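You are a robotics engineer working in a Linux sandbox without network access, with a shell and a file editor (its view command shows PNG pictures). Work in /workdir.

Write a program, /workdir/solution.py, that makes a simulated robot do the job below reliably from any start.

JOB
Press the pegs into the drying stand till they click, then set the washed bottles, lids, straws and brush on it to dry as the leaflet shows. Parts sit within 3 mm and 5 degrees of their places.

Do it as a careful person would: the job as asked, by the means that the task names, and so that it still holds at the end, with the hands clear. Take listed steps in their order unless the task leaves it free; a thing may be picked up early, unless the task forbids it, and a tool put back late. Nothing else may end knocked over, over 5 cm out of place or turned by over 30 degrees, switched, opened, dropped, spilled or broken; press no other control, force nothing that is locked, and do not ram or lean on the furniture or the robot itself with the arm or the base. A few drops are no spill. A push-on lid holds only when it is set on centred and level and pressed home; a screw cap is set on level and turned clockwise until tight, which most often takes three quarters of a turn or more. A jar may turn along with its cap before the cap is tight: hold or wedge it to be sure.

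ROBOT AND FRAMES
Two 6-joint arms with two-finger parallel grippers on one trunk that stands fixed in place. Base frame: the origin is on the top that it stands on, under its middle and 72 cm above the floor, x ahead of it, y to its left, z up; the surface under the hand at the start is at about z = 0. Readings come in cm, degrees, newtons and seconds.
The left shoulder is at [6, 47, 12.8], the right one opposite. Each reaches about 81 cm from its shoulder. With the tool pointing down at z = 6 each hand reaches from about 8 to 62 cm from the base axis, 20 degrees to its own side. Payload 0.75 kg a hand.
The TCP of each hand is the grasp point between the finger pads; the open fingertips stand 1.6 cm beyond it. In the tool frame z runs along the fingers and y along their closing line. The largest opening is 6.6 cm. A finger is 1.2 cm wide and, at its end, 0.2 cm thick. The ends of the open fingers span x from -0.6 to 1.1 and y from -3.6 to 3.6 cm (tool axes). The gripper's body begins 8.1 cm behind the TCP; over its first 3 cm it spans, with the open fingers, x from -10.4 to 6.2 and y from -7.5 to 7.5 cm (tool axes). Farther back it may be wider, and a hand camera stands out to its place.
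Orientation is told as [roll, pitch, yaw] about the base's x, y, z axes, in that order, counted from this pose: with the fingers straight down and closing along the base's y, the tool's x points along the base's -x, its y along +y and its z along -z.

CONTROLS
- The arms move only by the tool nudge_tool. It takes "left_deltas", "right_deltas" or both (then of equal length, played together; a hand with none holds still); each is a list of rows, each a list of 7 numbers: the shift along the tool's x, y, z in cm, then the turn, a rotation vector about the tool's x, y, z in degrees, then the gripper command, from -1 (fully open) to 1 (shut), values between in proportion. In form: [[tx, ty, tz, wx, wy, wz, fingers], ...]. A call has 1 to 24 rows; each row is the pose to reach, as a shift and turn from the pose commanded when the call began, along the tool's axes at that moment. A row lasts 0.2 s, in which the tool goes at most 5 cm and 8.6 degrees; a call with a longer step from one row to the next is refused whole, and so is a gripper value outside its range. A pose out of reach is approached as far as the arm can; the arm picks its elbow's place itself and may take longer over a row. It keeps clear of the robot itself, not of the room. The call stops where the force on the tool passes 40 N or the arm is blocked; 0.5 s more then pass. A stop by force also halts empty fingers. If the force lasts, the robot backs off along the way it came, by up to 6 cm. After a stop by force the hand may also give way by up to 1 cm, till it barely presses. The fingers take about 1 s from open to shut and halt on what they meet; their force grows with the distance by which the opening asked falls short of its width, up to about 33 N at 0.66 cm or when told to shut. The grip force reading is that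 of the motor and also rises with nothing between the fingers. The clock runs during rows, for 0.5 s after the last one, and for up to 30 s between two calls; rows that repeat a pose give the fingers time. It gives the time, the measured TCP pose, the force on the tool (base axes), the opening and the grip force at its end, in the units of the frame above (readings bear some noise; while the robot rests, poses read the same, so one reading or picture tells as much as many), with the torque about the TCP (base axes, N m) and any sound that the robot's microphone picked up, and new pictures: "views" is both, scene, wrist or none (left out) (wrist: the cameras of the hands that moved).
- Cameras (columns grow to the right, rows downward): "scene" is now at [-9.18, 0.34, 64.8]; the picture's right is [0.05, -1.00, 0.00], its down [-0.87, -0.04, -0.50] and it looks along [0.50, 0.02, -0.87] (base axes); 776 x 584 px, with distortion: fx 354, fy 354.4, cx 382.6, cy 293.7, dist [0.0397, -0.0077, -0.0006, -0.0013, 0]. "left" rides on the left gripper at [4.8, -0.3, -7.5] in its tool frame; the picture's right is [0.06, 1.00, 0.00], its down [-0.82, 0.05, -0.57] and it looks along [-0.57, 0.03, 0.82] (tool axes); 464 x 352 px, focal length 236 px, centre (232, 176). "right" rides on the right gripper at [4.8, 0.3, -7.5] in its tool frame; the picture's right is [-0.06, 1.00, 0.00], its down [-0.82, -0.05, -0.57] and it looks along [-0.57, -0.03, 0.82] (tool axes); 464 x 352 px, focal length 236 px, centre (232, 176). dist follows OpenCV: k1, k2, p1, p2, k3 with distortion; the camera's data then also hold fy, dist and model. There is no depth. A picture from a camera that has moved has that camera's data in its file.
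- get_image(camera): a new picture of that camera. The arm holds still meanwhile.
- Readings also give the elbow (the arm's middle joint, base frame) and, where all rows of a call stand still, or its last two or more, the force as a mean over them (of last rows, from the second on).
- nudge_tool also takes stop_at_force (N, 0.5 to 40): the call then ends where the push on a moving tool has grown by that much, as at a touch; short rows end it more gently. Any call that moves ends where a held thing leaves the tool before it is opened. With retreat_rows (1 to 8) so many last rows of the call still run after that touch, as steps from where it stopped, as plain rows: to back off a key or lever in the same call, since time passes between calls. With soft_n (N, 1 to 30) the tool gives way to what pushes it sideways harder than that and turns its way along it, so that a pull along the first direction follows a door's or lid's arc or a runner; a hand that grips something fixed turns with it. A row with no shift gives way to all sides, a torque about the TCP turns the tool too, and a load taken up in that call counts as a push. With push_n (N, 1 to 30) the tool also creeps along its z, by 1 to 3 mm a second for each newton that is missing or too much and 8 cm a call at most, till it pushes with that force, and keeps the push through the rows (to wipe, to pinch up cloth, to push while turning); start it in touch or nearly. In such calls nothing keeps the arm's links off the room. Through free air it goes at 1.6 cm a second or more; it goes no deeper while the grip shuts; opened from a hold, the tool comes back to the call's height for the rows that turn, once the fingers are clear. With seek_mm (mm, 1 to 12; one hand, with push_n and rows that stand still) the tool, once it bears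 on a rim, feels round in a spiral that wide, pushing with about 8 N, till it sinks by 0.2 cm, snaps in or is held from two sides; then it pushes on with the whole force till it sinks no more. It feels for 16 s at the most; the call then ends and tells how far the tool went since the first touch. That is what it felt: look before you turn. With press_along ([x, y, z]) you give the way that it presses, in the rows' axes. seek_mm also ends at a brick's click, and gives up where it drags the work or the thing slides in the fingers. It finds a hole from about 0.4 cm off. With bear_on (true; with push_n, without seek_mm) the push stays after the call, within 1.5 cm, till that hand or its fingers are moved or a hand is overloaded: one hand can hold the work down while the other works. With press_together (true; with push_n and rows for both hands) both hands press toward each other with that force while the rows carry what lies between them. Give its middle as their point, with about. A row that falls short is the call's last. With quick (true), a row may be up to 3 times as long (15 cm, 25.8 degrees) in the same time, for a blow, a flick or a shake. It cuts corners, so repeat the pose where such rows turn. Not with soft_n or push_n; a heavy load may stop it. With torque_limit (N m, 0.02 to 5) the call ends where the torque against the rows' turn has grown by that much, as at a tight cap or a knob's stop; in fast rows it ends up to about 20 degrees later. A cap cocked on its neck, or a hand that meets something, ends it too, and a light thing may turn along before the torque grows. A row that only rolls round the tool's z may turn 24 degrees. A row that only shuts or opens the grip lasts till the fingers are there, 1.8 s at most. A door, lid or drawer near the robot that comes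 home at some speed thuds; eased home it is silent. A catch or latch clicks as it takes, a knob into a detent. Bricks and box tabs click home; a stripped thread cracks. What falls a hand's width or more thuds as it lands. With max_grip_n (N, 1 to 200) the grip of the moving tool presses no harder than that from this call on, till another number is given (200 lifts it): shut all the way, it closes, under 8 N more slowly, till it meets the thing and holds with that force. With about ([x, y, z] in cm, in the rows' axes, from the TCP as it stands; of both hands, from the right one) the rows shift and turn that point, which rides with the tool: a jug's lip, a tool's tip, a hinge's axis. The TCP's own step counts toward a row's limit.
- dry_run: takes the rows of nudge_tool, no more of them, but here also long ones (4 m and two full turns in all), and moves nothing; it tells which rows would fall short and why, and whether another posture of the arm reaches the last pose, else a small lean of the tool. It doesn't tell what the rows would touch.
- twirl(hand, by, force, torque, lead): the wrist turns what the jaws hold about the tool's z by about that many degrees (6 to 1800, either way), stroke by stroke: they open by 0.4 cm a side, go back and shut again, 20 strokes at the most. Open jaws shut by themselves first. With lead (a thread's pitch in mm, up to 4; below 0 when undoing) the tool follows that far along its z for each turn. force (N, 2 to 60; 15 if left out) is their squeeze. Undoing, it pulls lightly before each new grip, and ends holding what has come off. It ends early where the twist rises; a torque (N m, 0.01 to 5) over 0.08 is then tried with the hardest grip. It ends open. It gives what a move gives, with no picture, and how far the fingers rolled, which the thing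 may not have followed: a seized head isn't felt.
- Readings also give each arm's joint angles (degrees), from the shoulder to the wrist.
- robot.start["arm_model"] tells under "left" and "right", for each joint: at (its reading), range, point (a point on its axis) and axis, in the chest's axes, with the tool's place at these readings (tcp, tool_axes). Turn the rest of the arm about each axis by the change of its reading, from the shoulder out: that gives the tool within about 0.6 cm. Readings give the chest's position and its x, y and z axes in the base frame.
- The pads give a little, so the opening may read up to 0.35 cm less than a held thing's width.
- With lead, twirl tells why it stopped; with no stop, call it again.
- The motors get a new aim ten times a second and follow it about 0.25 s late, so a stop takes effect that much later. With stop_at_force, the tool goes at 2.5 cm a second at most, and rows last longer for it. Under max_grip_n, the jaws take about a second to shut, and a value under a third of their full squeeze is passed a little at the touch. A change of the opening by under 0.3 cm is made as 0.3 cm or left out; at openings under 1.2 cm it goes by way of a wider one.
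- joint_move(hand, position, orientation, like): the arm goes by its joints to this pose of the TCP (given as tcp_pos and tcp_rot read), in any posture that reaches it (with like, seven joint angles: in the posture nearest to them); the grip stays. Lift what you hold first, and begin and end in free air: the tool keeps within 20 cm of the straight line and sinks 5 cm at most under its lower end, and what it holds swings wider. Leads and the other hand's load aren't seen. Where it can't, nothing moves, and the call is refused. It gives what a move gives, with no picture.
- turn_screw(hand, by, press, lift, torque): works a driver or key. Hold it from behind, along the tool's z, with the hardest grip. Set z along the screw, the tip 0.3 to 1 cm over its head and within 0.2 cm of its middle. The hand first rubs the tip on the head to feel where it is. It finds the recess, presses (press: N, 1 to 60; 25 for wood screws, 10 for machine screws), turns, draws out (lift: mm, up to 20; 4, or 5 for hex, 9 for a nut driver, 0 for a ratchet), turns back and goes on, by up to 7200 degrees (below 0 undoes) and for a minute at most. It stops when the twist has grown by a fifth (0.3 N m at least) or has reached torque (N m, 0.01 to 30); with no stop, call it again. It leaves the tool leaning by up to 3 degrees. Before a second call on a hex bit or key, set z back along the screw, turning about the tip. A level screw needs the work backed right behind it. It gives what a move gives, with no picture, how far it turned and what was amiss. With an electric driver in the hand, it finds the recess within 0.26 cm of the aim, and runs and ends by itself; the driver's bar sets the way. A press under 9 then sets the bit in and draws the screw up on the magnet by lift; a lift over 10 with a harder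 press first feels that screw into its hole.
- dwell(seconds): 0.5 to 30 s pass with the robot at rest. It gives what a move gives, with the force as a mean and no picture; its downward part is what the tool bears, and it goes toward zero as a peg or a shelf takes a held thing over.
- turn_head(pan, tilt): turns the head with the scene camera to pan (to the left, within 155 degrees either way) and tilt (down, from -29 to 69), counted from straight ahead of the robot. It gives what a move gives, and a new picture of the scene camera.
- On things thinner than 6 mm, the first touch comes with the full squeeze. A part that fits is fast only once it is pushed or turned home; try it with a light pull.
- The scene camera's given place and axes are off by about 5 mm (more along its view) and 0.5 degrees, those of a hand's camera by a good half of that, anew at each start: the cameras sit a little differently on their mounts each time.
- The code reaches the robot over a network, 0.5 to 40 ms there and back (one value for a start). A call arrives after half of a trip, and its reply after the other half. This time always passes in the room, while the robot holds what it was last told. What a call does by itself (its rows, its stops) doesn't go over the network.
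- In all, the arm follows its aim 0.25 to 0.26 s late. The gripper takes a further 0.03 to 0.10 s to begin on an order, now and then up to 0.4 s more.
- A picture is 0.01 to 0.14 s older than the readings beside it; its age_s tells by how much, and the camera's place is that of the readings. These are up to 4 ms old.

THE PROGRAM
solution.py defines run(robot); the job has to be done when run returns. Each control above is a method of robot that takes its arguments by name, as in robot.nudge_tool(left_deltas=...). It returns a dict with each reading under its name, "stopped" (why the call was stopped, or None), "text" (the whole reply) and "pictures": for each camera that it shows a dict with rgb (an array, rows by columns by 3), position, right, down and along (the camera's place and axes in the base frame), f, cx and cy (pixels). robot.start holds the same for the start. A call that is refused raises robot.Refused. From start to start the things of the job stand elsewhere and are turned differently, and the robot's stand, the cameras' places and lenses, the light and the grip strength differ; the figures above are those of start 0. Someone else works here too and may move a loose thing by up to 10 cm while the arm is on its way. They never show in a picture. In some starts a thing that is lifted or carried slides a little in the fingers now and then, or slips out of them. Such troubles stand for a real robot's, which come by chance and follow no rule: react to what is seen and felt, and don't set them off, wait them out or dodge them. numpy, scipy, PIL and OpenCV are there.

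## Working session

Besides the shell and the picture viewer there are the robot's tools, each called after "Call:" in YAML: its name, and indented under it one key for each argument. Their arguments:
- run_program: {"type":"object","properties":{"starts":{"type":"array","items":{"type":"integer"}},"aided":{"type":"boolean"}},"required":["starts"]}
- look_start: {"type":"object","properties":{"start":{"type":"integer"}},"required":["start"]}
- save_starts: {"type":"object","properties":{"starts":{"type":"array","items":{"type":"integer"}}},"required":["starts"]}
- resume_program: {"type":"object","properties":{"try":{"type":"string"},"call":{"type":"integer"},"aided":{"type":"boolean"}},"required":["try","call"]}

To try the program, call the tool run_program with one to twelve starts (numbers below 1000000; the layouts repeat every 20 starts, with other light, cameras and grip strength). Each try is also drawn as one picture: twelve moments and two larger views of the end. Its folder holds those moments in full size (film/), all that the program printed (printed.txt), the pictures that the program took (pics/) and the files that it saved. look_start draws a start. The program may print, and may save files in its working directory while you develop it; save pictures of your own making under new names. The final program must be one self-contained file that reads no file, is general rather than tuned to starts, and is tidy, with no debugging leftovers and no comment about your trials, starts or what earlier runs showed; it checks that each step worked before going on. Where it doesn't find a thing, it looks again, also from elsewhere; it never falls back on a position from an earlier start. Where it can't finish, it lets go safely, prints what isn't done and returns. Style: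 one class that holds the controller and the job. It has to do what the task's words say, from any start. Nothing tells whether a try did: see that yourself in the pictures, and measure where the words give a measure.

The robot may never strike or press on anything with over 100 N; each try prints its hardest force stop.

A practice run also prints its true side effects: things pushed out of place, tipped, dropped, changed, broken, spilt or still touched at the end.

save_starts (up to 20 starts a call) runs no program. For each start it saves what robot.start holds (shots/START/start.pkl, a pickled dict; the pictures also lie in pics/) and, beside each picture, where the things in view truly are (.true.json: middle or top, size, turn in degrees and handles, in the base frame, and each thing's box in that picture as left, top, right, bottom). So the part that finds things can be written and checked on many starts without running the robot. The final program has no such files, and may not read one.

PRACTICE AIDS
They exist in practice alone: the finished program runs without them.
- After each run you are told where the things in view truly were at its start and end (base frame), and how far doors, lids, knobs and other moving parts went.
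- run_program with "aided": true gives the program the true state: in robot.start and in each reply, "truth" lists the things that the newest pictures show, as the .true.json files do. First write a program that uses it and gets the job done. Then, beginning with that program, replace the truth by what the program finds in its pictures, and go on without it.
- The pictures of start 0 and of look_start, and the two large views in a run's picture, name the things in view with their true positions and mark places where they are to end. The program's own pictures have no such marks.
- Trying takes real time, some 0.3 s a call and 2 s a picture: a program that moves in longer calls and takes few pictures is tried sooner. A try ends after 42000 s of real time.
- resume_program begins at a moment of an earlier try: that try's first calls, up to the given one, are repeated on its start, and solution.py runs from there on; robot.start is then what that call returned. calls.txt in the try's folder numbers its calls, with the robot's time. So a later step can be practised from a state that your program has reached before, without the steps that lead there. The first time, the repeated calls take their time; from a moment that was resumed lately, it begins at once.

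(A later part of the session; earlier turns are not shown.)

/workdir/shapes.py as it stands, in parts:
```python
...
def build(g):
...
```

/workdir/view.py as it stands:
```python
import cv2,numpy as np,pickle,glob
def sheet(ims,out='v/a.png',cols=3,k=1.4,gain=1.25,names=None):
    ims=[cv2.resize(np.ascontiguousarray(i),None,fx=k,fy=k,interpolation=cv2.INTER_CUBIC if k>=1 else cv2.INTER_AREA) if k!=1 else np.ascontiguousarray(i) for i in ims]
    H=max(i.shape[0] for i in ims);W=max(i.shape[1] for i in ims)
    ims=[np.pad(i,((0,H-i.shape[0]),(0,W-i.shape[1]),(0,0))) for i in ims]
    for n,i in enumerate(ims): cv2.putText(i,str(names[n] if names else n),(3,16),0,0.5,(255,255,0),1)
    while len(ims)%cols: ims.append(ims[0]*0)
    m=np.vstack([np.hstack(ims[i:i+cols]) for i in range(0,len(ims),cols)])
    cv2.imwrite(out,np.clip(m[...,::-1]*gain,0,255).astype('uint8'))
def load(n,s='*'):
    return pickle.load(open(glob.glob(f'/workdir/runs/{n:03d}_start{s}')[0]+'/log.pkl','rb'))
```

View /workdir/v/a.png

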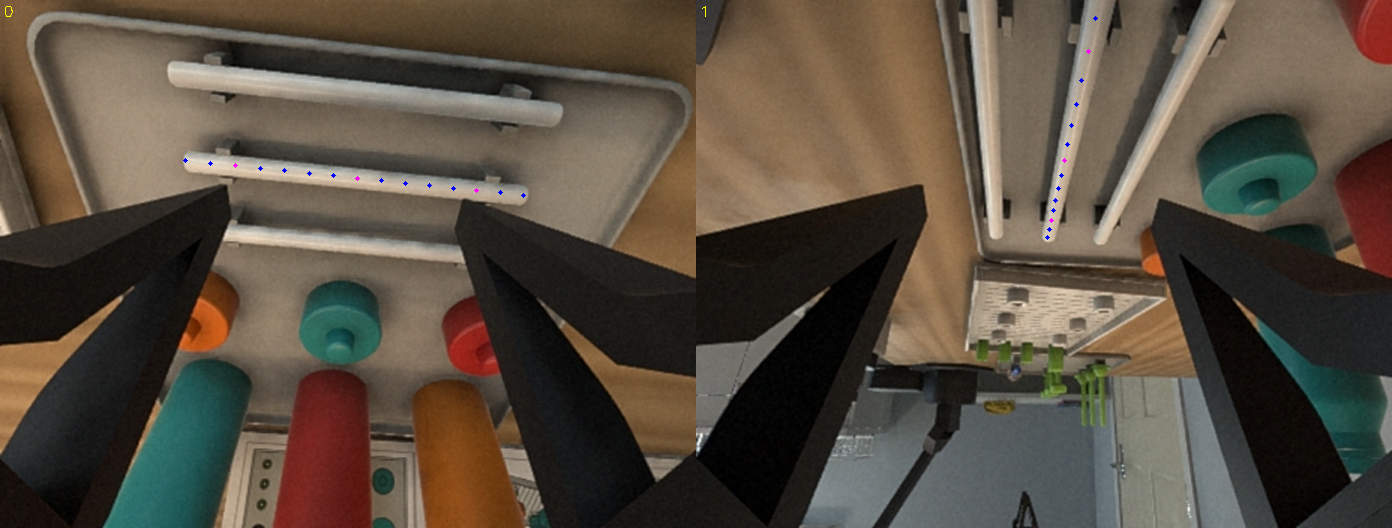

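```bash
cd /workdir
cat > p1_base.py <<'E'
"""Assembles the drying stand and loads it as its leaflet shows.

One Kalman filter holds the errors of the arms and cameras and the pose of every part; it is fed by fitting the
parts' outlines to the pictures. Grips and paths are planned on that estimate, and every step is checked against new
pictures and readings. Lengths are in cm and angles in degrees; poses are 4 x 4 matrices.
"""
from types import SimpleNamespace as Record

import cv2
import numpy as np

X, Y, Z = np.eye(3)


# ---------------------------------------------------------------- poses

def turn(axis, degrees):
    """Rotations about the coordinate axis 0, 1 or 2."""
    c, s = np.cos(np.radians(degrees)), np.sin(np.radians(degrees))
    i, j = (axis + 1) % 3, (axis + 2) % 3
    R = np.zeros(np.shape(c) + (3, 3))
    R[..., axis, axis], R[..., i, i], R[..., j, j], R[..., j, i], R[..., i, j] = 1, c, c, s, -s
    return R


def pose(R=np.eye(3), t=np.zeros(3)):
    T = np.zeros(np.broadcast(np.asarray(R)[..., 0, 0], np.asarray(t)[..., 0]).shape + (4, 4))
    T[..., :3, :3], T[..., :3, 3], T[..., 3, 3] = R, t, 1
    return T


def invert(T):
    R = T[..., :3, :3].swapaxes(-1, -2)
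    return pose(R, -(R @ T[..., :3, 3:])[..., 0])


def carry(T, points):
    """Points (n, 3) moved by one or many poses."""
    return points @ T[..., :3, :3].swapaxes(-1, -2) + T[..., None, :3, 3]


def adjoint(T):
    """Takes a small shift and turn (radians) along the axes of T to the frame that T is given in."""
    R = T[:3, :3]
    return np.block([[R, np.cross(T[:3, 3], R.T).T], [np.zeros((3, 3)), R]])


def rotation_vector(R):
    return np.degrees(cv2.Rodrigues(np.ascontiguousarray(R))[0].ravel())


def pointing(azimuth, tilt):
    """The rotation whose z leans from upright by tilt toward azimuth and whose y stays level."""
    return turn(2, azimuth) @ turn(1, tilt)


def length(v):
    return np.linalg.norm(v, axis=-1)


def angle_between(a, b):
    return np.degrees(np.arctan2(length(np.cross(a, b)), (a * b).sum(-1)))


# ---------------------------------------------------------------- arms

SIDE = {'left': -1, 'right': 1}
TOOL_DOWN = np.diag([-1., 1., -1.])
UPPER_ARM, FOREARM, HAND = np.array([5.955, 0., 30.]), 30., 19.98
JOINT_LOW = np.array([-100., -60., 6., -172., 12., -172.])  # the wrist is always bent the same way
JOINT_HIGH = np.array([120., 67., 170., 172., 123., 172.])
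STIFFNESS = np.array([43., 265., 227., 10., 37., 10.])  # N m per radian
PARKED = np.array([0., -25., 100., 0., 85., 0.])
FULL_OPENING = 6.6

# The arm as balls (x, y, z, radius) in the tool frame; a finger's y counts from its pad.
FINGER_BALLS = np.array([(.25 + side * spread, y, z, r) for side in (-1, 1) for spread, y, z, r in (
    (.3, .15, 1.3, .3), (.4, .3, .65, .35), (.5, .4, 0, .45), (.65, .5, -.8, .55), (.8, .65, -1.8, .7),
    (1.1, .85, -3.1, .9), (1.4, 1.1, -4.6, 1.2))] + [(.25, 1.2, -6.2, 1.7)])
HAND_BALLS = np.array([(.2, y, -8.1, 1.9) for y in np.linspace(-6.2, 6.2, 7)] + [
    (5.2, 0, -7.9, 1.3), (-4.7, 0, -11.7, 1.8), (-8.2, 0, -11.4, 2.9),
    (-.7, 0, -11, 3.3), (0, 0, -15, 3.3), (0, 0, -19.5, 3.6)])
LINK_STEPS = np.linspace(.14, 1, 7)[:, None]
BALL_RADII = np.r_[FINGER_BALLS[:, 3], FINGER_BALLS[:, 3], HAND_BALLS[:, 3], np.full(2 * len(LINK_STEPS), 3.6)]
IS_FINGER = np.arange(len(BALL_RADII)) < 2 * len(FINGER_BALLS)


def forward(hand, q):
    """Tool pose, elbow, wrist and joint axes in the shoulder's frame for joint angles (..., 6)."""
    side = SIDE[hand]
    upper = turn(2, side * q[..., 0]) @ turn(1, q[..., 1])
    fore = upper @ turn(1, q[..., 2]) @ turn(2, side * q[..., 3])
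    R = fore @ turn(1, q[..., 4]) @ turn(2, side * q[..., 5])
    elbow = upper @ UPPER_ARM
    wrist = elbow + FOREARM * fore[..., 2]
    axes = [side * Z, upper[..., 1], upper[..., 1], side * fore[..., 2], fore[..., 1], side * R[..., 2]]
    return Record(tool=pose(R, wrist + HAND * R[..., 2]), elbow=elbow, wrist=wrist, axes=axes)


def joint_twists(chain):
    """The motion of the tool, as a twist about the shoulder, per radian of each joint."""
    points = [np.zeros(3), np.zeros(3), chain.elbow, chain.wrist, chain.wrist, chain.wrist]
    return np.c_[np.cross(points, chain.axes), chain.axes].T


def inverse(hand, T):
    """Joint angles for tool poses in the shoulder's frame; NaN where a pose is out of reach."""
    side, upper = SIDE[hand], length(UPPER_ARM)
    wrist = T[..., :3, 3] - HAND * T[..., :3, 2]
    waist = np.degrees(np.arctan2(wrist[..., 1], wrist[..., 0]))
    cosine = (length(wrist) ** 2 - upper ** 2 - FOREARM ** 2) / (2 * upper * FOREARM)
    bend = np.arccos(np.where(abs(cosine) < 1, cosine, np.nan))
    lean = np.arctan2(length(wrist[..., :2]), wrist[..., 2])
    lean = lean - np.arctan2(FOREARM * np.sin(bend), upper + FOREARM * np.cos(bend))
    crook = np.arctan2(UPPER_ARM[0], UPPER_ARM[2])
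    M = pointing(waist, np.degrees(lean + bend)).swapaxes(-1, -2) @ T[..., :3, :3]
    return np.degrees(np.stack([
        side * np.radians(waist), lean - crook, bend + crook, side * np.arctan2(M[..., 1, 2], M[..., 0, 2]),
        np.arccos(M[..., 2, 2].clip(-1, 1)), side * np.arctan2(M[..., 2, 1], -M[..., 2, 0])], -1))


def arm_balls(chain, opening):
    """Middles of the balls that stand for the arm, in the shoulder's frame."""
    finger = FINGER_BALLS[:, :3] + Y * opening / 2
    hand = carry(chain.tool, np.vstack([finger, finger * [1, -1, 1], HAND_BALLS[:, :3]]))
    elbow, wrist = chain.elbow[..., None, :], chain.wrist[..., None, :]
    return np.concatenate([hand, wrist + (elbow - wrist) * LINK_STEPS, elbow * (1 - LINK_STEPS)], -2)


def dead_zone(hand, q):
    """Middle and half width of the band in which each joint may rest off its aim, from weight and friction."""
    chain = forward(hand, q)
    outward = turn(2, SIDE[hand] * q[..., 0])[..., 0]
    grip = chain.wrist + 8 * chain.tool[..., :3, 2]
    load = .098 * ((.7 * chain.elbow + .3 * chain.wrist + .8 * grip) * outward).sum(-1)[..., None]
    shoulder = np.eye(6)[1]
    return [0, 0, .4, 0, 0, 0] + .24 * load * shoulder, [.2, .55, .4, .2, .35, .3] + .085 * abs(load) * shoulder


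def subdivide(hand, path, step, twist):
    """A joint path with points put in, so that the tool goes at most step cm and twist degrees between two."""
    points = []
    for a, b in zip(path, path[1:]):
        tools = forward(hand, np.linspace(a, b, 9)).tool
        hops = invert(tools[:-1]) @ tools[1:]
        angles = np.degrees(np.arccos(((np.trace(hops, axis1=1, axis2=2) - 2) / 2).clip(-1, 1)))
        count = max(8 * length(hops[:, :3, 3]).max() / step, max(8 * angles.max(), abs(b - a).max()) / twist)
        points.append(np.linspace(a, b, int(count) + 2)[1:])
    return np.vstack(points)


# ---------------------------------------------------------------- parts

NONE, GREEN, TEAL, ORANGE, RED, BLUE, WHITE, DARK, PALE, GREY, BRISTLES = range(11)
COLOUR_NAMES = {TEAL: 'teal', ORANGE: 'orange', RED: 'red'}
STAND_HALF, STAND_RIM, STAND_FLOOR, SOCKET_TOP = np.array([15.5, 8.5]), 1.95, .65, 2.2
BACK_ROW, FRONT_ROW = ([(x, y) for x in (-10.8, -2.4, 6.)] for y in (4.3, -4.3))
SMALL_TUBES, BIG_TUBE = [(12.4, y) for y in (.8, -2.6, -6.)], (12.4, 5.4)
SMALL_TUBE_TOP, BIG_TUBE_TOP = 3.78, 4.8


def solid(profile, colours, at=(0., 0.)):
    """A solid of revolution from its profile (height, radius) and the colour of each strip between two points."""
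    h, r = np.array(profile, float).T
    dh, dr = np.diff(h), np.diff(r)
    dh = np.where(abs(dh) < 1e-3, 1e-3, dh)
    slant = np.hypot(dh, dr)
    return Record(h=h, r=r, dh=dh, dr=dr, slant=slant, colour=np.broadcast_to(colours, dh.shape),
                  at=np.array([*at, 0.]))


def tube(at, radius, top, bore, chamfer, colour):
    profile = [(STAND_FLOOR, 0), (STAND_FLOOR, radius), (top, radius), (top, bore + chamfer), (top - chamfer, bore),
               (STAND_FLOOR + .05, bore), (STAND_FLOOR + .05, 0)]
    return solid(profile, [colour] * 4 + [DARK] * 2, at)


def part(name, colour, profile, hull, rests, grips, leans, squeeze, extras=()):
    """A kind of part, with its origin at the end that goes onto the stand.

    hull: cylinders (from, to, radius) that enclose it; rests: tilts at which it can lie or stand; grips: heights at
    which to take it, the best first; leans: angles between fingers and axis, the best first; squeeze: grip force.
    """
    shape = solid(profile, colour)
    return Record(name=name, colour=colour, solids=[shape, *extras], hull=np.array(hull, float), rests=rests,
                  grips=grips, leans=leans, squeeze=squeeze, top=shape.h.max(), anchor=Z * shape.h.max() / 2)


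STAND = Record(
    name='stand', colour=GREEN, rests=[0], anchor=np.array([*BIG_TUBE, 3.]),
    solids=[tube(at, 1., SOCKET_TOP, .51, .18, GREY) for at in BACK_ROW + FRONT_ROW]
    + [tube(at, .87, SMALL_TUBE_TOP, .42, .2, GREEN) for at in SMALL_TUBES]
    + [tube(BIG_TUBE, 1.17, BIG_TUBE_TOP, .64, .21, GREEN)])
TALL_PEG = part(
    'tall peg', GREEN,
    [(1.2, 0), (1.2, 2), (1.56, 2), (1.56, 1.36), (2, 1.36), (3.2, .48), (11.8, .48), (11.9, .38), (11.9, 0)],
    hull=[(0, 1.2, .5), (1.2, 1.6, 2), (1.6, 2.8, 1.4), (2.8, 11.9, .5)], rests=[0, 98, 40],
    grips=[6, 8, 10], leans=[45, 35, 55, 65, 25, -35, -50], squeeze=33)
MUSHROOM_PEG = part(
    'mushroom peg', GREEN,
    [(1.2, 0), (1.2, .98), (1.55, .98), (1.55, .49), (5.15, .49), (5.15, 1.52), (6.05, 1.52), (6.05, 0)],
    hull=[(0, 5.15, .5), (1.2, 1.6, 1), (5.15, 6.05, 1.55)], rests=[0, 82, 180],
    grips=[5.6], leans=[35, 45, 25, 55, 65, 125, 145, -30, -45], squeeze=33)
BOTTLES = [part(
    f'{COLOUR_NAMES[colour]} bottle', colour,
    [(0, 0), (0, 1.77), (1.92, 1.77), (3.45, 2.54), (13.8, 2.54), (13.95, 2.39), (13.95, 0)],
    hull=[(0, 2.5, 1.9), (2.5, 14, 2.56)], rests=[180, 90, 0],
    grips=[9.5, 11.5, 7.5, 5.5], leans=[55, 65, 45, 35, -125, -115, -135, -45, 135], squeeze=20)
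    for colour in (TEAL, ORANGE, RED)]
LIDS = [part(
    f'{COLOUR_NAMES[colour]} lid', colour,
    [(0, 0), (0, 2.2), (2.04, 2.2), (2.16, 2.08), (2.16, .6), (3.14, .6), (3.24, .5), (3.24, 0)],
    hull=[(0, 2.16, 2.22), (2.16, 3.24, .6)], rests=[0, 146, 90, 180],
    grips=[1.4, 1.], leans=[30, 40, 20, 50, 60, 10, -20, -35, -125, -145, 135], squeeze=15)
    for colour in (TEAL, ORANGE, RED)]
BRUSH = part(
    'brush', BLUE, [(0, 0), (0, .33), (.25, .58), (12.6, .58), (12.85, .33), (12.85, 0)],
    hull=[(0, 13, .6), (13, 18.6, 1.5)], rests=[86, 94],
    grips=[8.5, 9.5, 7.5], leans=[55, 65, 50, -45, -55, 35], squeeze=25,
    extras=[solid([(13.2, 0), (13.2, 1.4), (18.4, 1.4), (18.4, 0)], BRISTLES)])
STRAW = part(
    'straw', WHITE, [(0, 0), (0, .4), (13.9, .4), (13.9, 0)], hull=[(0, 13.9, .42)], rests=[90],
    grips=[8.5, 10, 7], leans=[55, 65, 50, -45, -55, 35], squeeze=12)


def resting_height(kind, tilt):
    """How high a part's origin is when the part rests on a level top at this tilt."""
    c, s = np.cos(np.radians(tilt)), np.sin(np.radians(tilt))
    return -(kind.hull[:, :2] * c - kind.hull[:, 2:] * s).min()


def grip_pose(height, lean, depth):
    """The tool in a part's frame, with the part's axis this deep beyond the TCP."""
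    return pose(turn(1, -lean) @ TOOL_DOWN, Z * height) @ pose(t=[-.25, 0, -depth])

E
cat > p2_vision.py <<'E'

# ---------------------------------------------------------------- pictures

# For each colour: a mix of red, green and blue that falls off at the edge of such a thing.
MIX = {GREEN: (-.5, 1, -.5), TEAL: (-1, .5, .5), ORANGE: (.55, 0, -1), RED: (.6, -1.1, .5), BLUE: (-.5, -.5, 1),
       WHITE: (.1, .3, .6), DARK: (-.3, -.5, -.2), PALE: (-.65, 0, 1)}
# Middle and half width of the hue, and the least saturation.
HUES = {GREEN: (92, 34, .33), TEAL: (176, 22, .3), ORANGE: (26, 13, .66), RED: (356, 16, .42), BLUE: (220, 18, .42)}
# Of two colours that meet, the one of higher rank is searched for.
RANK = np.array([0, 3, 3, 2, 3, 3, 1, 4, 0, 0, 0])
CORNERS = np.array([[x, y, z] for x in (-1, 1) for y in (-1, 1) for z in (0, 1)], float)
# The edges of a finger that its camera sees, as (x, y from the pad, z), and a point inside the finger.
FINGER_EDGES = np.array([[(-.1, 0, 1.6), (-.8, 0, -3)], [(1, 0, 1.6), (-.1, 0, 1.6)], [(1, .2, 1.6), (2.2, 1.7, -3)]])
FINGER_INSIDE = np.array([.5, .5, 0])


def develop(picture, node):
    """A picture without lens distortion, as maps of how much each pixel is like each colour."""
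    f, c = np.array([picture['f'], picture.get('fy', picture['f'])]), np.array([picture['cx'], picture['cy']])
    rgb = picture['rgb']
    if 'dist' in picture:
        rgb = cv2.undistort(rgb, np.array([[f[0], 0, c[0]], [0, f[1], c[1]], Z]), np.array(picture['dist'], float))
    smooth = cv2.GaussianBlur(rgb.astype(np.float32), (0, 0), .6)
    hue, saturation, value = cv2.split(cv2.cvtColor(smooth, cv2.COLOR_RGB2HSV))
    like = {}
    for colour, (middle, half, least) in HUES.items():
        like[colour] = (((half - abs((hue - middle + 180) % 360 - 180)) / 6 + .5).clip(0, 1)
                        * ((saturation - least) / .12 + .5).clip(0, 1) * ((value * saturation - 10) / 8).clip(0, 1))
    like[PALE] = like[WHITE] = ((.34 - saturation) / .12 + .5).clip(0, 1) * ((value - 50) / 20).clip(0, 1)
    return Record(node=node, f=f, c=c, size=np.array(rgb.shape[1::-1]), rgb=rgb, like=like, value=value,
                  level={colour: smooth @ np.float32(mix) for colour, mix in MIX.items()},
                  black=np.float32((value < 62) & (saturation < .4)))


def sample(image, uv):
    flat = uv.reshape(len(uv), -1, 2).astype(np.float32)
    return cv2.remap(image, flat, None, cv2.INTER_LINEAR, borderMode=cv2.BORDER_REPLICATE).reshape(uv.shape[:-1])


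def project(view, points):
    """Pixels and depths of points."""
    local = (points - view.t) @ view.R
    return local[..., :2] / np.maximum(local[..., 2:], .5) * view.f + view.c, local[..., 2]


def in_frame(view, points):
    uv, depth = project(view, points)
    return (depth > 2) & ((uv > 4) & (uv < view.size - 5)).all(-1)


def rays(view, uv):
    return np.c_[(uv - view.c) / view.f, np.ones(len(uv))] @ view.R.T


def on_level(view, uv, height):
    direction = rays(view, uv)
    return view.t + direction * (height - view.t[2]) / np.minimum(direction[:, 2:], -1e-3)


def stage(view, kind, T, owner=None):
    """The solids of a thing at the pose T that may show in a view, each with its box in the picture."""
    staged = []
    for shape in kind.solids:
        frame, width = T @ pose(t=shape.at), shape.r.max()
        uv, depth = project(view, carry(frame, CORNERS * [width, width, np.ptp(shape.h)] + Z * shape.h.min()))
        if depth.max() > 1 and (uv.max(0) > -40).all() and (uv.min(0) < view.size + 40).all():
            staged.append(Record(shape=shape, frame=frame, eye=(view.t - frame[:3, 3]) @ frame[:3, :3], owner=owner,
                                 low=uv.min(0), high=uv.max(0), scale=view.f[0] / max(depth.mean(), 4)))
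    return staged


def cast(view, uv, staged):
    """Depth and colour of the nearest staged solid at each pixel."""
    directions, depth, colour = rays(view, uv), np.full(len(uv), 1e3), np.zeros(len(uv), int)
    for item in staged:
        inside = np.flatnonzero(((uv >= item.low) & (uv <= item.high)).all(1))
        if not len(inside):
            continue
        shape, eye, d = item.shape, item.eye, directions[inside] @ item.frame[:3, :3]
        start, slope = shape.h[:-1], shape.dr / shape.dh
        radius = shape.r[:-1] + slope * (eye[2] - start)
        a = (d[:, :2] ** 2).sum(1)[:, None] - (slope * d[:, 2:]) ** 2
        b = (d[:, :2] @ eye[:2])[:, None] - slope * radius * d[:, 2:]
        square = b * b - a * (eye[:2] @ eye[:2] - radius ** 2)
        root = np.sqrt(square.clip(0))
        t = np.stack([-b - root, -b + root]) / np.where(abs(a) < 1e-12, 1e-12, a)
        along = (eye[2] + t * d[:, 2:] - start) / shape.dh
        t = np.where((square > 0) & (t > .5) & (along >= 0) & (along <= 1), t, 1e3).min(0)
        nearer = t.min(1) < depth[inside]
        depth[inside[nearer]], colour[inside[nearer]] = t.min(1)[nearer], shape.colour[t.argmin(1)[nearer]]
    return depth, colour


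def outline(item, gap):
    """Points and tangents on the rims and flanks where a staged solid may show an edge."""
    shape, eye = item.shape, item.eye
    away, toward = np.hypot(eye[0], eye[1]) + 1e-9, np.arctan2(eye[1], eye[0])
    swing = shape.dh * away
    facing = -shape.dr * (eye[2] - shape.h[:-1]) - shape.dh * shape.r[:-1]
    points, tangents = [np.zeros((0, 3))], [np.zeros((0, 3))]
    for i in np.flatnonzero(shape.r > .05):
        count = int(np.clip(2 * np.pi * shape.r[i] * item.scale / gap, 10, 48))
        angle = (np.arange(count) + .5) * 2 * np.pi / count
        below, above = (swing[k] * np.cos(angle) + facing[k] > 0 for k in (i - 1, i))
        angle = angle[(below | above) if shape.colour[i - 1] != shape.colour[i] else below != above] + toward
        c, s = np.cos(angle), np.sin(angle)
        points.append(np.c_[shape.r[i] * c, shape.r[i] * s, 0 * c + shape.h[i]])
        tangents.append(np.c_[-s, c, 0 * c])
    for k in np.flatnonzero(abs(facing) < abs(swing)):
        count = int(min(shape.slant[k] * item.scale / gap + .5, 32))
        share = (np.arange(count)[:, None] + .5) / max(count, 1)
        for angle in toward + np.arccos(-facing[k] / swing[k]) * np.array([1, -1]):
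            radial = X * np.cos(angle) + Y * np.sin(angle)
            along = radial * shape.dr[k] + Z * shape.dh[k]
            points.append(radial * shape.r[k] + Z * shape.h[k] + share * along)
            tangents.append(np.tile(along, (count, 1)))
    return carry(item.frame, np.vstack(points)), np.vstack(tangents) @ item.frame[:3, :3].T


def picture_normals(view, points, tangents):
    normals = (np.cross(tangents, points - view.t) @ view.R)[:, :2]
    return normals / (length(normals)[:, None] + 1e-12)


def select(edges, keep):
    return Record(**{name: values[keep] for name, values in vars(edges).items()})


def join(groups):
    return Record(**{name: np.concatenate([vars(edges)[name] for edges in groups]) for name in vars(groups[0])})


def solid_edges(view, staged, owners, gap=4.):
    """Visible points where a colour of the owners' solids ends, with outward normals in the picture."""
    points, tangents, owner = [np.zeros((0, 3))], [np.zeros((0, 3))], []
    for item in staged:
        if item.owner in owners:
            on, along = outline(item, gap)
            points.append(on)
            tangents.append(along)
            owner += [item.owner] * len(on)
    points, tangents = np.vstack(points), np.vstack(tangents)
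    normals, (uv, depth) = picture_normals(view, points, tangents), project(view, points)
    probes = np.vstack([uv + step * normals for step in (-.1, .1, -1.6, 1.6)])
    nearest, colours = (values.reshape(4, len(uv)) for values in cast(view, probes, staged))
    flip = RANK[colours[1]] > RANK[colours[0]]
    inner, outer, far_inner, far_outer = np.where(flip, colours[[1, 0, 3, 2]], colours)
    keep = (in_frame(view, points) & (inner != outer) & (RANK[inner] > 0) & (far_inner == inner) & (far_outer != inner)
            & (abs(nearest[:2].min(0) - depth) < .45) & (colours != BRISTLES).all(0))
    normals = np.where(flip[:, None], -normals, normals)
    return select(Record(points=points, normals=normals, colour=inner, owner=np.array(owner, int)), keep)


def line_edges(view, lines, inside, colour, owner, count):
    """Edge points along straight lines (n, 2, 3), with their normals turned away from a point inside."""
    along = lines[:, 1:] - lines[:, :1]
    points = (lines[:, :1] + np.linspace(.06, .94, count)[:, None] * along).reshape(-1, 3)
    normals = picture_normals(view, points, np.repeat(along[:, 0], count, 0))
    outward = project(view, points)[0] - project(view, points + .01 * (inside - points))[0]
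    normals = normals * np.sign((outward * normals).sum(1))[:, None]
    edges = Record(points=points, normals=normals, colour=np.full(len(points), colour), owner=np.full(len(points), owner))
    return select(edges, in_frame(view, points))


def rim_edges(view, T, owner):
    """The outline of the stand's base: its foot on the sides that face the camera, its rim on the others."""
    corners = np.array([(1, 1), (1, -1), (-1, -1), (-1, 1), (1, 1)]) * STAND_HALF
    eye, lines = carry(invert(T), view.t[None])[0], []
    for a, b in zip(corners, corners[1:]):
        height = 0 if (eye[:2] - a) @ (a + b) > 0 else STAND_RIM
        lines.append(carry(T, np.array([[*a, height], [*b, height]])))
    return line_edges(view, np.array(lines), T[:3, 3] + Z * STAND_FLOOR, PALE, owner, 18)


def finger_edges(view, tool, opening, owner):
    groups = []
    for mirror in ([1, 1, 1], [1, -1, 1]):
        lines, inside = (carry(tool, (p + Y * opening / 2) * mirror) for p in (FINGER_EDGES, FINGER_INSIDE[None]))
        groups.append(line_edges(view, lines, inside, DARK, owner, 14))
    return join(groups)


def behind_balls(eye, points, middles, radii):
    """Which points a ball hides from the eye; the eye's own housing does not count."""
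    distance, middles = length(points - eye), middles - eye
    along = (points - eye) / distance[:, None] @ middles.T
    nearest = np.minimum(along.clip(0), distance[:, None])
    gap = length(middles) ** 2 - 2 * nearest * along + nearest ** 2
    return ((gap < radii ** 2) & (length(middles) > radii + .8)).any(1)


def contrast(view, uv, edges, inset):
    """How much each edge point, tried at the pixels uv (tries, points, 2), looks like such an edge: up to 1."""
    score = np.zeros(uv.shape[:-1])
    for colour in np.unique(edges.colour):
        chosen = edges.colour == colour
        step = edges.normals[chosen] * inset * (2 if colour == PALE else 1)
        inner, outer = uv[:, chosen] - step, uv[:, chosen] + step
        if colour in (WHITE, DARK):
            ratio = np.log((sample(view.value, inner) + 10) / (sample(view.value, outer) + 10))
            found = -ratio / .5 if colour == DARK else (ratio / .25).clip(-1, 1) * sample(view.like[WHITE], inner)
        else:
            found = sample(view.like[colour], inner) - sample(view.like[colour], outer)
        score[:, chosen] = found.clip(-.3, 1)
    return score


def find_edges(view, edges, reach):
    """Pixels along each normal to the best edge within reach, and whether there is one."""
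    uv = project(view, edges.points)[0]
    offset, found = np.zeros(len(uv)), np.zeros(len(uv), bool)
    for colour in np.unique(edges.colour):
        chosen = np.flatnonzero(edges.colour == colour)
        normals, limit = edges.normals[chosen, None], reach[chosen, None]
        steps = np.arange(-np.ceil(limit.max()) - 3, np.ceil(limit.max()) + 3.1, .5)
        line, aside = uv[chosen, None] + steps[:, None] * normals, normals[..., ::-1] * [.6, -.6]
        level, value, like = ((sample(image, line + aside) + sample(image, line - aside)) / 2 for image in (
            view.level[colour], view.value, view.like.get(colour, view.value)))
        fall, at = level[:, :-4] - level[:, 4:], steps[4:-4]
        brighter = value[:, 1:-7] / value[:, 7:-1].clip(1)
        if colour == DARK:
            gate = ((.75 - brighter) / .15).clip(0, 1)
        else:
            gate = np.maximum(like[:, 1:-7], like[:, :-8])
            gate *= ((brighter - 1.06) / .1).clip(0, 1) if colour == WHITE else 1 - .8 * like[:, 8:]
            if colour != PALE:
                drop = (level[:, 1:-7] - level[:, 8:]) / (abs(level[:, 1:-7]) + 5)
                gate *= (drop / (.15 if colour == WHITE else .5)).clip(0, 1)
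        middle = fall[:, 2:-2]
        peak = (middle >= fall[:, 1:-3]) & (middle >= fall[:, 3:-1]) & (middle > 2.5) & (gate > .35) & (abs(at) <= limit)
        score = peak * np.sqrt(middle.clip(0)) * gate * np.exp(-(at / limit) ** 2)
        best, rows = score.argmax(1), np.arange(len(chosen))
        before, top, after = (fall[rows, best + k] for k in (0, 2, 4))
        offset[chosen] = at[best] + ((before - after) / np.minimum(2 * (before + after - 2 * top), -1e-6)).clip(-.5, .5)
        found[chosen] = score[rows, best] > 0
    return offset, found


def pixel_motion(view, points):
    """How the pixels of points move (points, 2, 6) with a twist of the points."""
    local = (points - view.t) @ view.R
    slope = np.concatenate([np.tile(np.eye(2), (len(local), 1, 1)), -local[:, :2, None] / local[:, 2:, None]], 2)
    slope = slope * view.f[:, None] / local[:, 2:, None] @ view.R.T
    return np.concatenate([slope, np.cross(points[:, None], slope)], 2)

E
cat > t9.py <<'E'
import pickle,sys
exec(open('p1_base.py').read()+open('p2_vision.py').read())
import view as V, kin
np.set_printoptions(precision=3,suppress=True,linewidth=170)
q=np.array([30,10,80,20,60,-40.])
for h in SIDE:
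    T=forward(h,q).tool;p,R=kin.fk(h,q);print(abs(T[:3,3]+kin.SH[h]-p).max(),abs(T[:3,:3]-R).max(),inverse(h,T))
NOM={h:pose(turn(1,-35.1)@turn(2,0)@np.eye(3),[4.75,.29*SIDE[h],-7.5]) for h in SIDE}
for h,rows in (('left',[[0.0603,0.9982,-0.0003],[-0.8166,0.0491,-0.575],[-0.574,0.0349,0.8181]]),('right',[[-0.0595,0.9982,-0.0003],[-0.8167,-0.0489,-0.575],[-0.574,-0.034,0.8182]])):
    R=turn(2,3.43*SIDE[h])@turn(1,-35.1)@turn(2,90);print(abs(R-np.array(rows).T).max());NOM[h][:3,:3]=R
G=[]
for s in range(20):
    st=pickle.load(open(f'shots/{s}/start.pkl','rb'))
    for h in SIDE: G.append(Record(h=h,v=[(develop(st['pictures'][h],None),st[h+'_grip_width'])],x=np.zeros(6)))
L=V.load(7)
for h in SIDE: G.append(Record(h=h,v=[(develop(r['pictures'][h],None),r[h+'_grip_width']) for r in L if r['tag']=='finger' and h in r['pictures'] and r[h+'_grip_width']>3],x=np.zeros(6)))
def setE(p):
    global FINGER_EDGES
    FINGER_EDGES=np.array([[(p[0],p[5],1.6),(p[1],p[5],-2.5)],[(p[2],p[5],1.6),(p[0],p[5],1.6)],[(p[2],p[6],1.6),(p[3],p[4],-1.5)]])
p0=np.array([-.1,-.7,1,1.8,1.2,0,.2]);p=p0.copy();sp=np.array([.5,.5,.5,.5,.5,.1,.1])
sg=np.r_[[.25]*3,[.005]*3]
for reach in (16,14,12,10,8,6,5,4,3,2.5,2.5):
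    N=7+6*len(G);H=np.zeros((N,N));b=np.zeros(N);H[:7,:7]=np.diag(1/sp**2);b[:7]=(p0-p)/sp**2;st=[]
    for k,g in enumerate(G):
        ix=7+6*k+np.arange(6);H[ix,ix]+=1/sg**2;b[ix]-=g.x/sg**2
        T=NOM[g.h]@pose(cv2.Rodrigues(g.x[3:])[0],g.x[:3])
        for v,w in g.v:
            v.R,v.t=T[:3,:3],T[:3,3];setE(p);e=finger_edges(v,np.eye(4),w,0);off,ok=find_edges(v,e,np.full(len(e.points),reach))
            M=np.einsum('ni,nij->nj',e.normals,pixel_motion(v,e.points));J=np.zeros((len(off),N));J[:,ix]=-M@adjoint(T)
            for i in range(7):
                setE(p+np.eye(7)[i]*1e-4);e2=finger_edges(v,np.eye(4),w,0)
                if len(e2.points)==len(off): J[:,i]=((e2.points-e.points)*M[:,:3]).sum(1)/1e-4
            wt=ok/(1+(off/(reach/3))**2)/(reach/3)**2;H+=J.T@(J*wt[:,None]);b+=J.T@(wt*off);st.append((ok&(abs(off)<1)).mean())
    x=np.linalg.solve(H,b);p+=x[:7]
    for k,g in enumerate(G): g.x+=x[7+6*k:13+6*k]
    print(reach,p,np.mean(st),np.min(st))
for h in SIDE:
    A=np.array([g.x for g in G if g.h==h])*np.r_[[1]*3,[57.3]*3];print(h,A.mean(0),A.std(0))
print(np.array(st))
E
python3 t9.py
```

```text
7.105427357601002e-15 0.0 [ 30.  10.  80.  20.  60. -40.]
7.105427357601002e-15 0.0 [ 30.  10.  80.  20.  60. -40.]
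0.000497986295146198
0.0004020137048538
16 [-0.161 -0.837  0.841  1.594  1.091  0.004  0.201] 0.12847222222222224 0.0
14 [-0.162 -0.837  0.829  1.551  1.163 -0.003  0.183] 0.777281746031746 0.20238095238095238
12 [-0.161 -0.84   0.827  1.538  1.197 -0.002  0.178] 0.9248511904761904 0.5119047619047619
10 [-0.165 -0.846  0.825  1.528  1.22   0.001  0.175] 0.9486607142857144 0.6547619047619048
8 [-0.169 -0.853  0.824  1.52   1.236  0.005  0.165] 0.9546130952380952 0.7619047619047619
6 [-0.175 -0.861  0.824  1.513  1.242  0.01   0.149] 0.9561011904761906 0.7619047619047619
5 [-0.179 -0.865  0.825  1.514  1.231  0.012  0.139] 0.9580853174603176 0.7619047619047619
4 [-0.181 -0.868  0.826  1.516  1.222  0.013  0.129] 0.9585813492063493 0.7619047619047619
3 [-0.179 -0.867  0.828  1.519  1.215  0.012  0.124] 0.9583333333333334 0.7619047619047619
2.5 [-0.177 -0.865  0.828  1.522  1.21   0.011  0.127] 0.9578373015873017 0.7619047619047619
2.5 [-0.177 -0.865  0.829  1.523  1.207  0.01   0.128] 0.9578373015873017 0.7619047619047619
left [ 0.055  0.    -0.034 -0.001 -0.057 -0.095] [0.107 0.129 0.348 0.077 0.151 0.134]
right [-0.03   0.062 -0.059  0.005  0.183  0.112] [0.11  0.189 0.285 0.164 0.166 0.134]
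[0.976 1.    0.988 1.    0.988 1.    0.964 1.    0.929 0.988 1.    1.    0.94  1.    0.917 1.    0.905 1.    0.94  1.    0.988 0.988 0.833 1.    0.976 1.    0.952 1.
 0.976 1.    0.929 1.    0.81  1.    0.929 1.    1.    1.    0.893 0.976 0.976 0.857 0.774 0.952 1.    0.869 0.762 1.   ]
```

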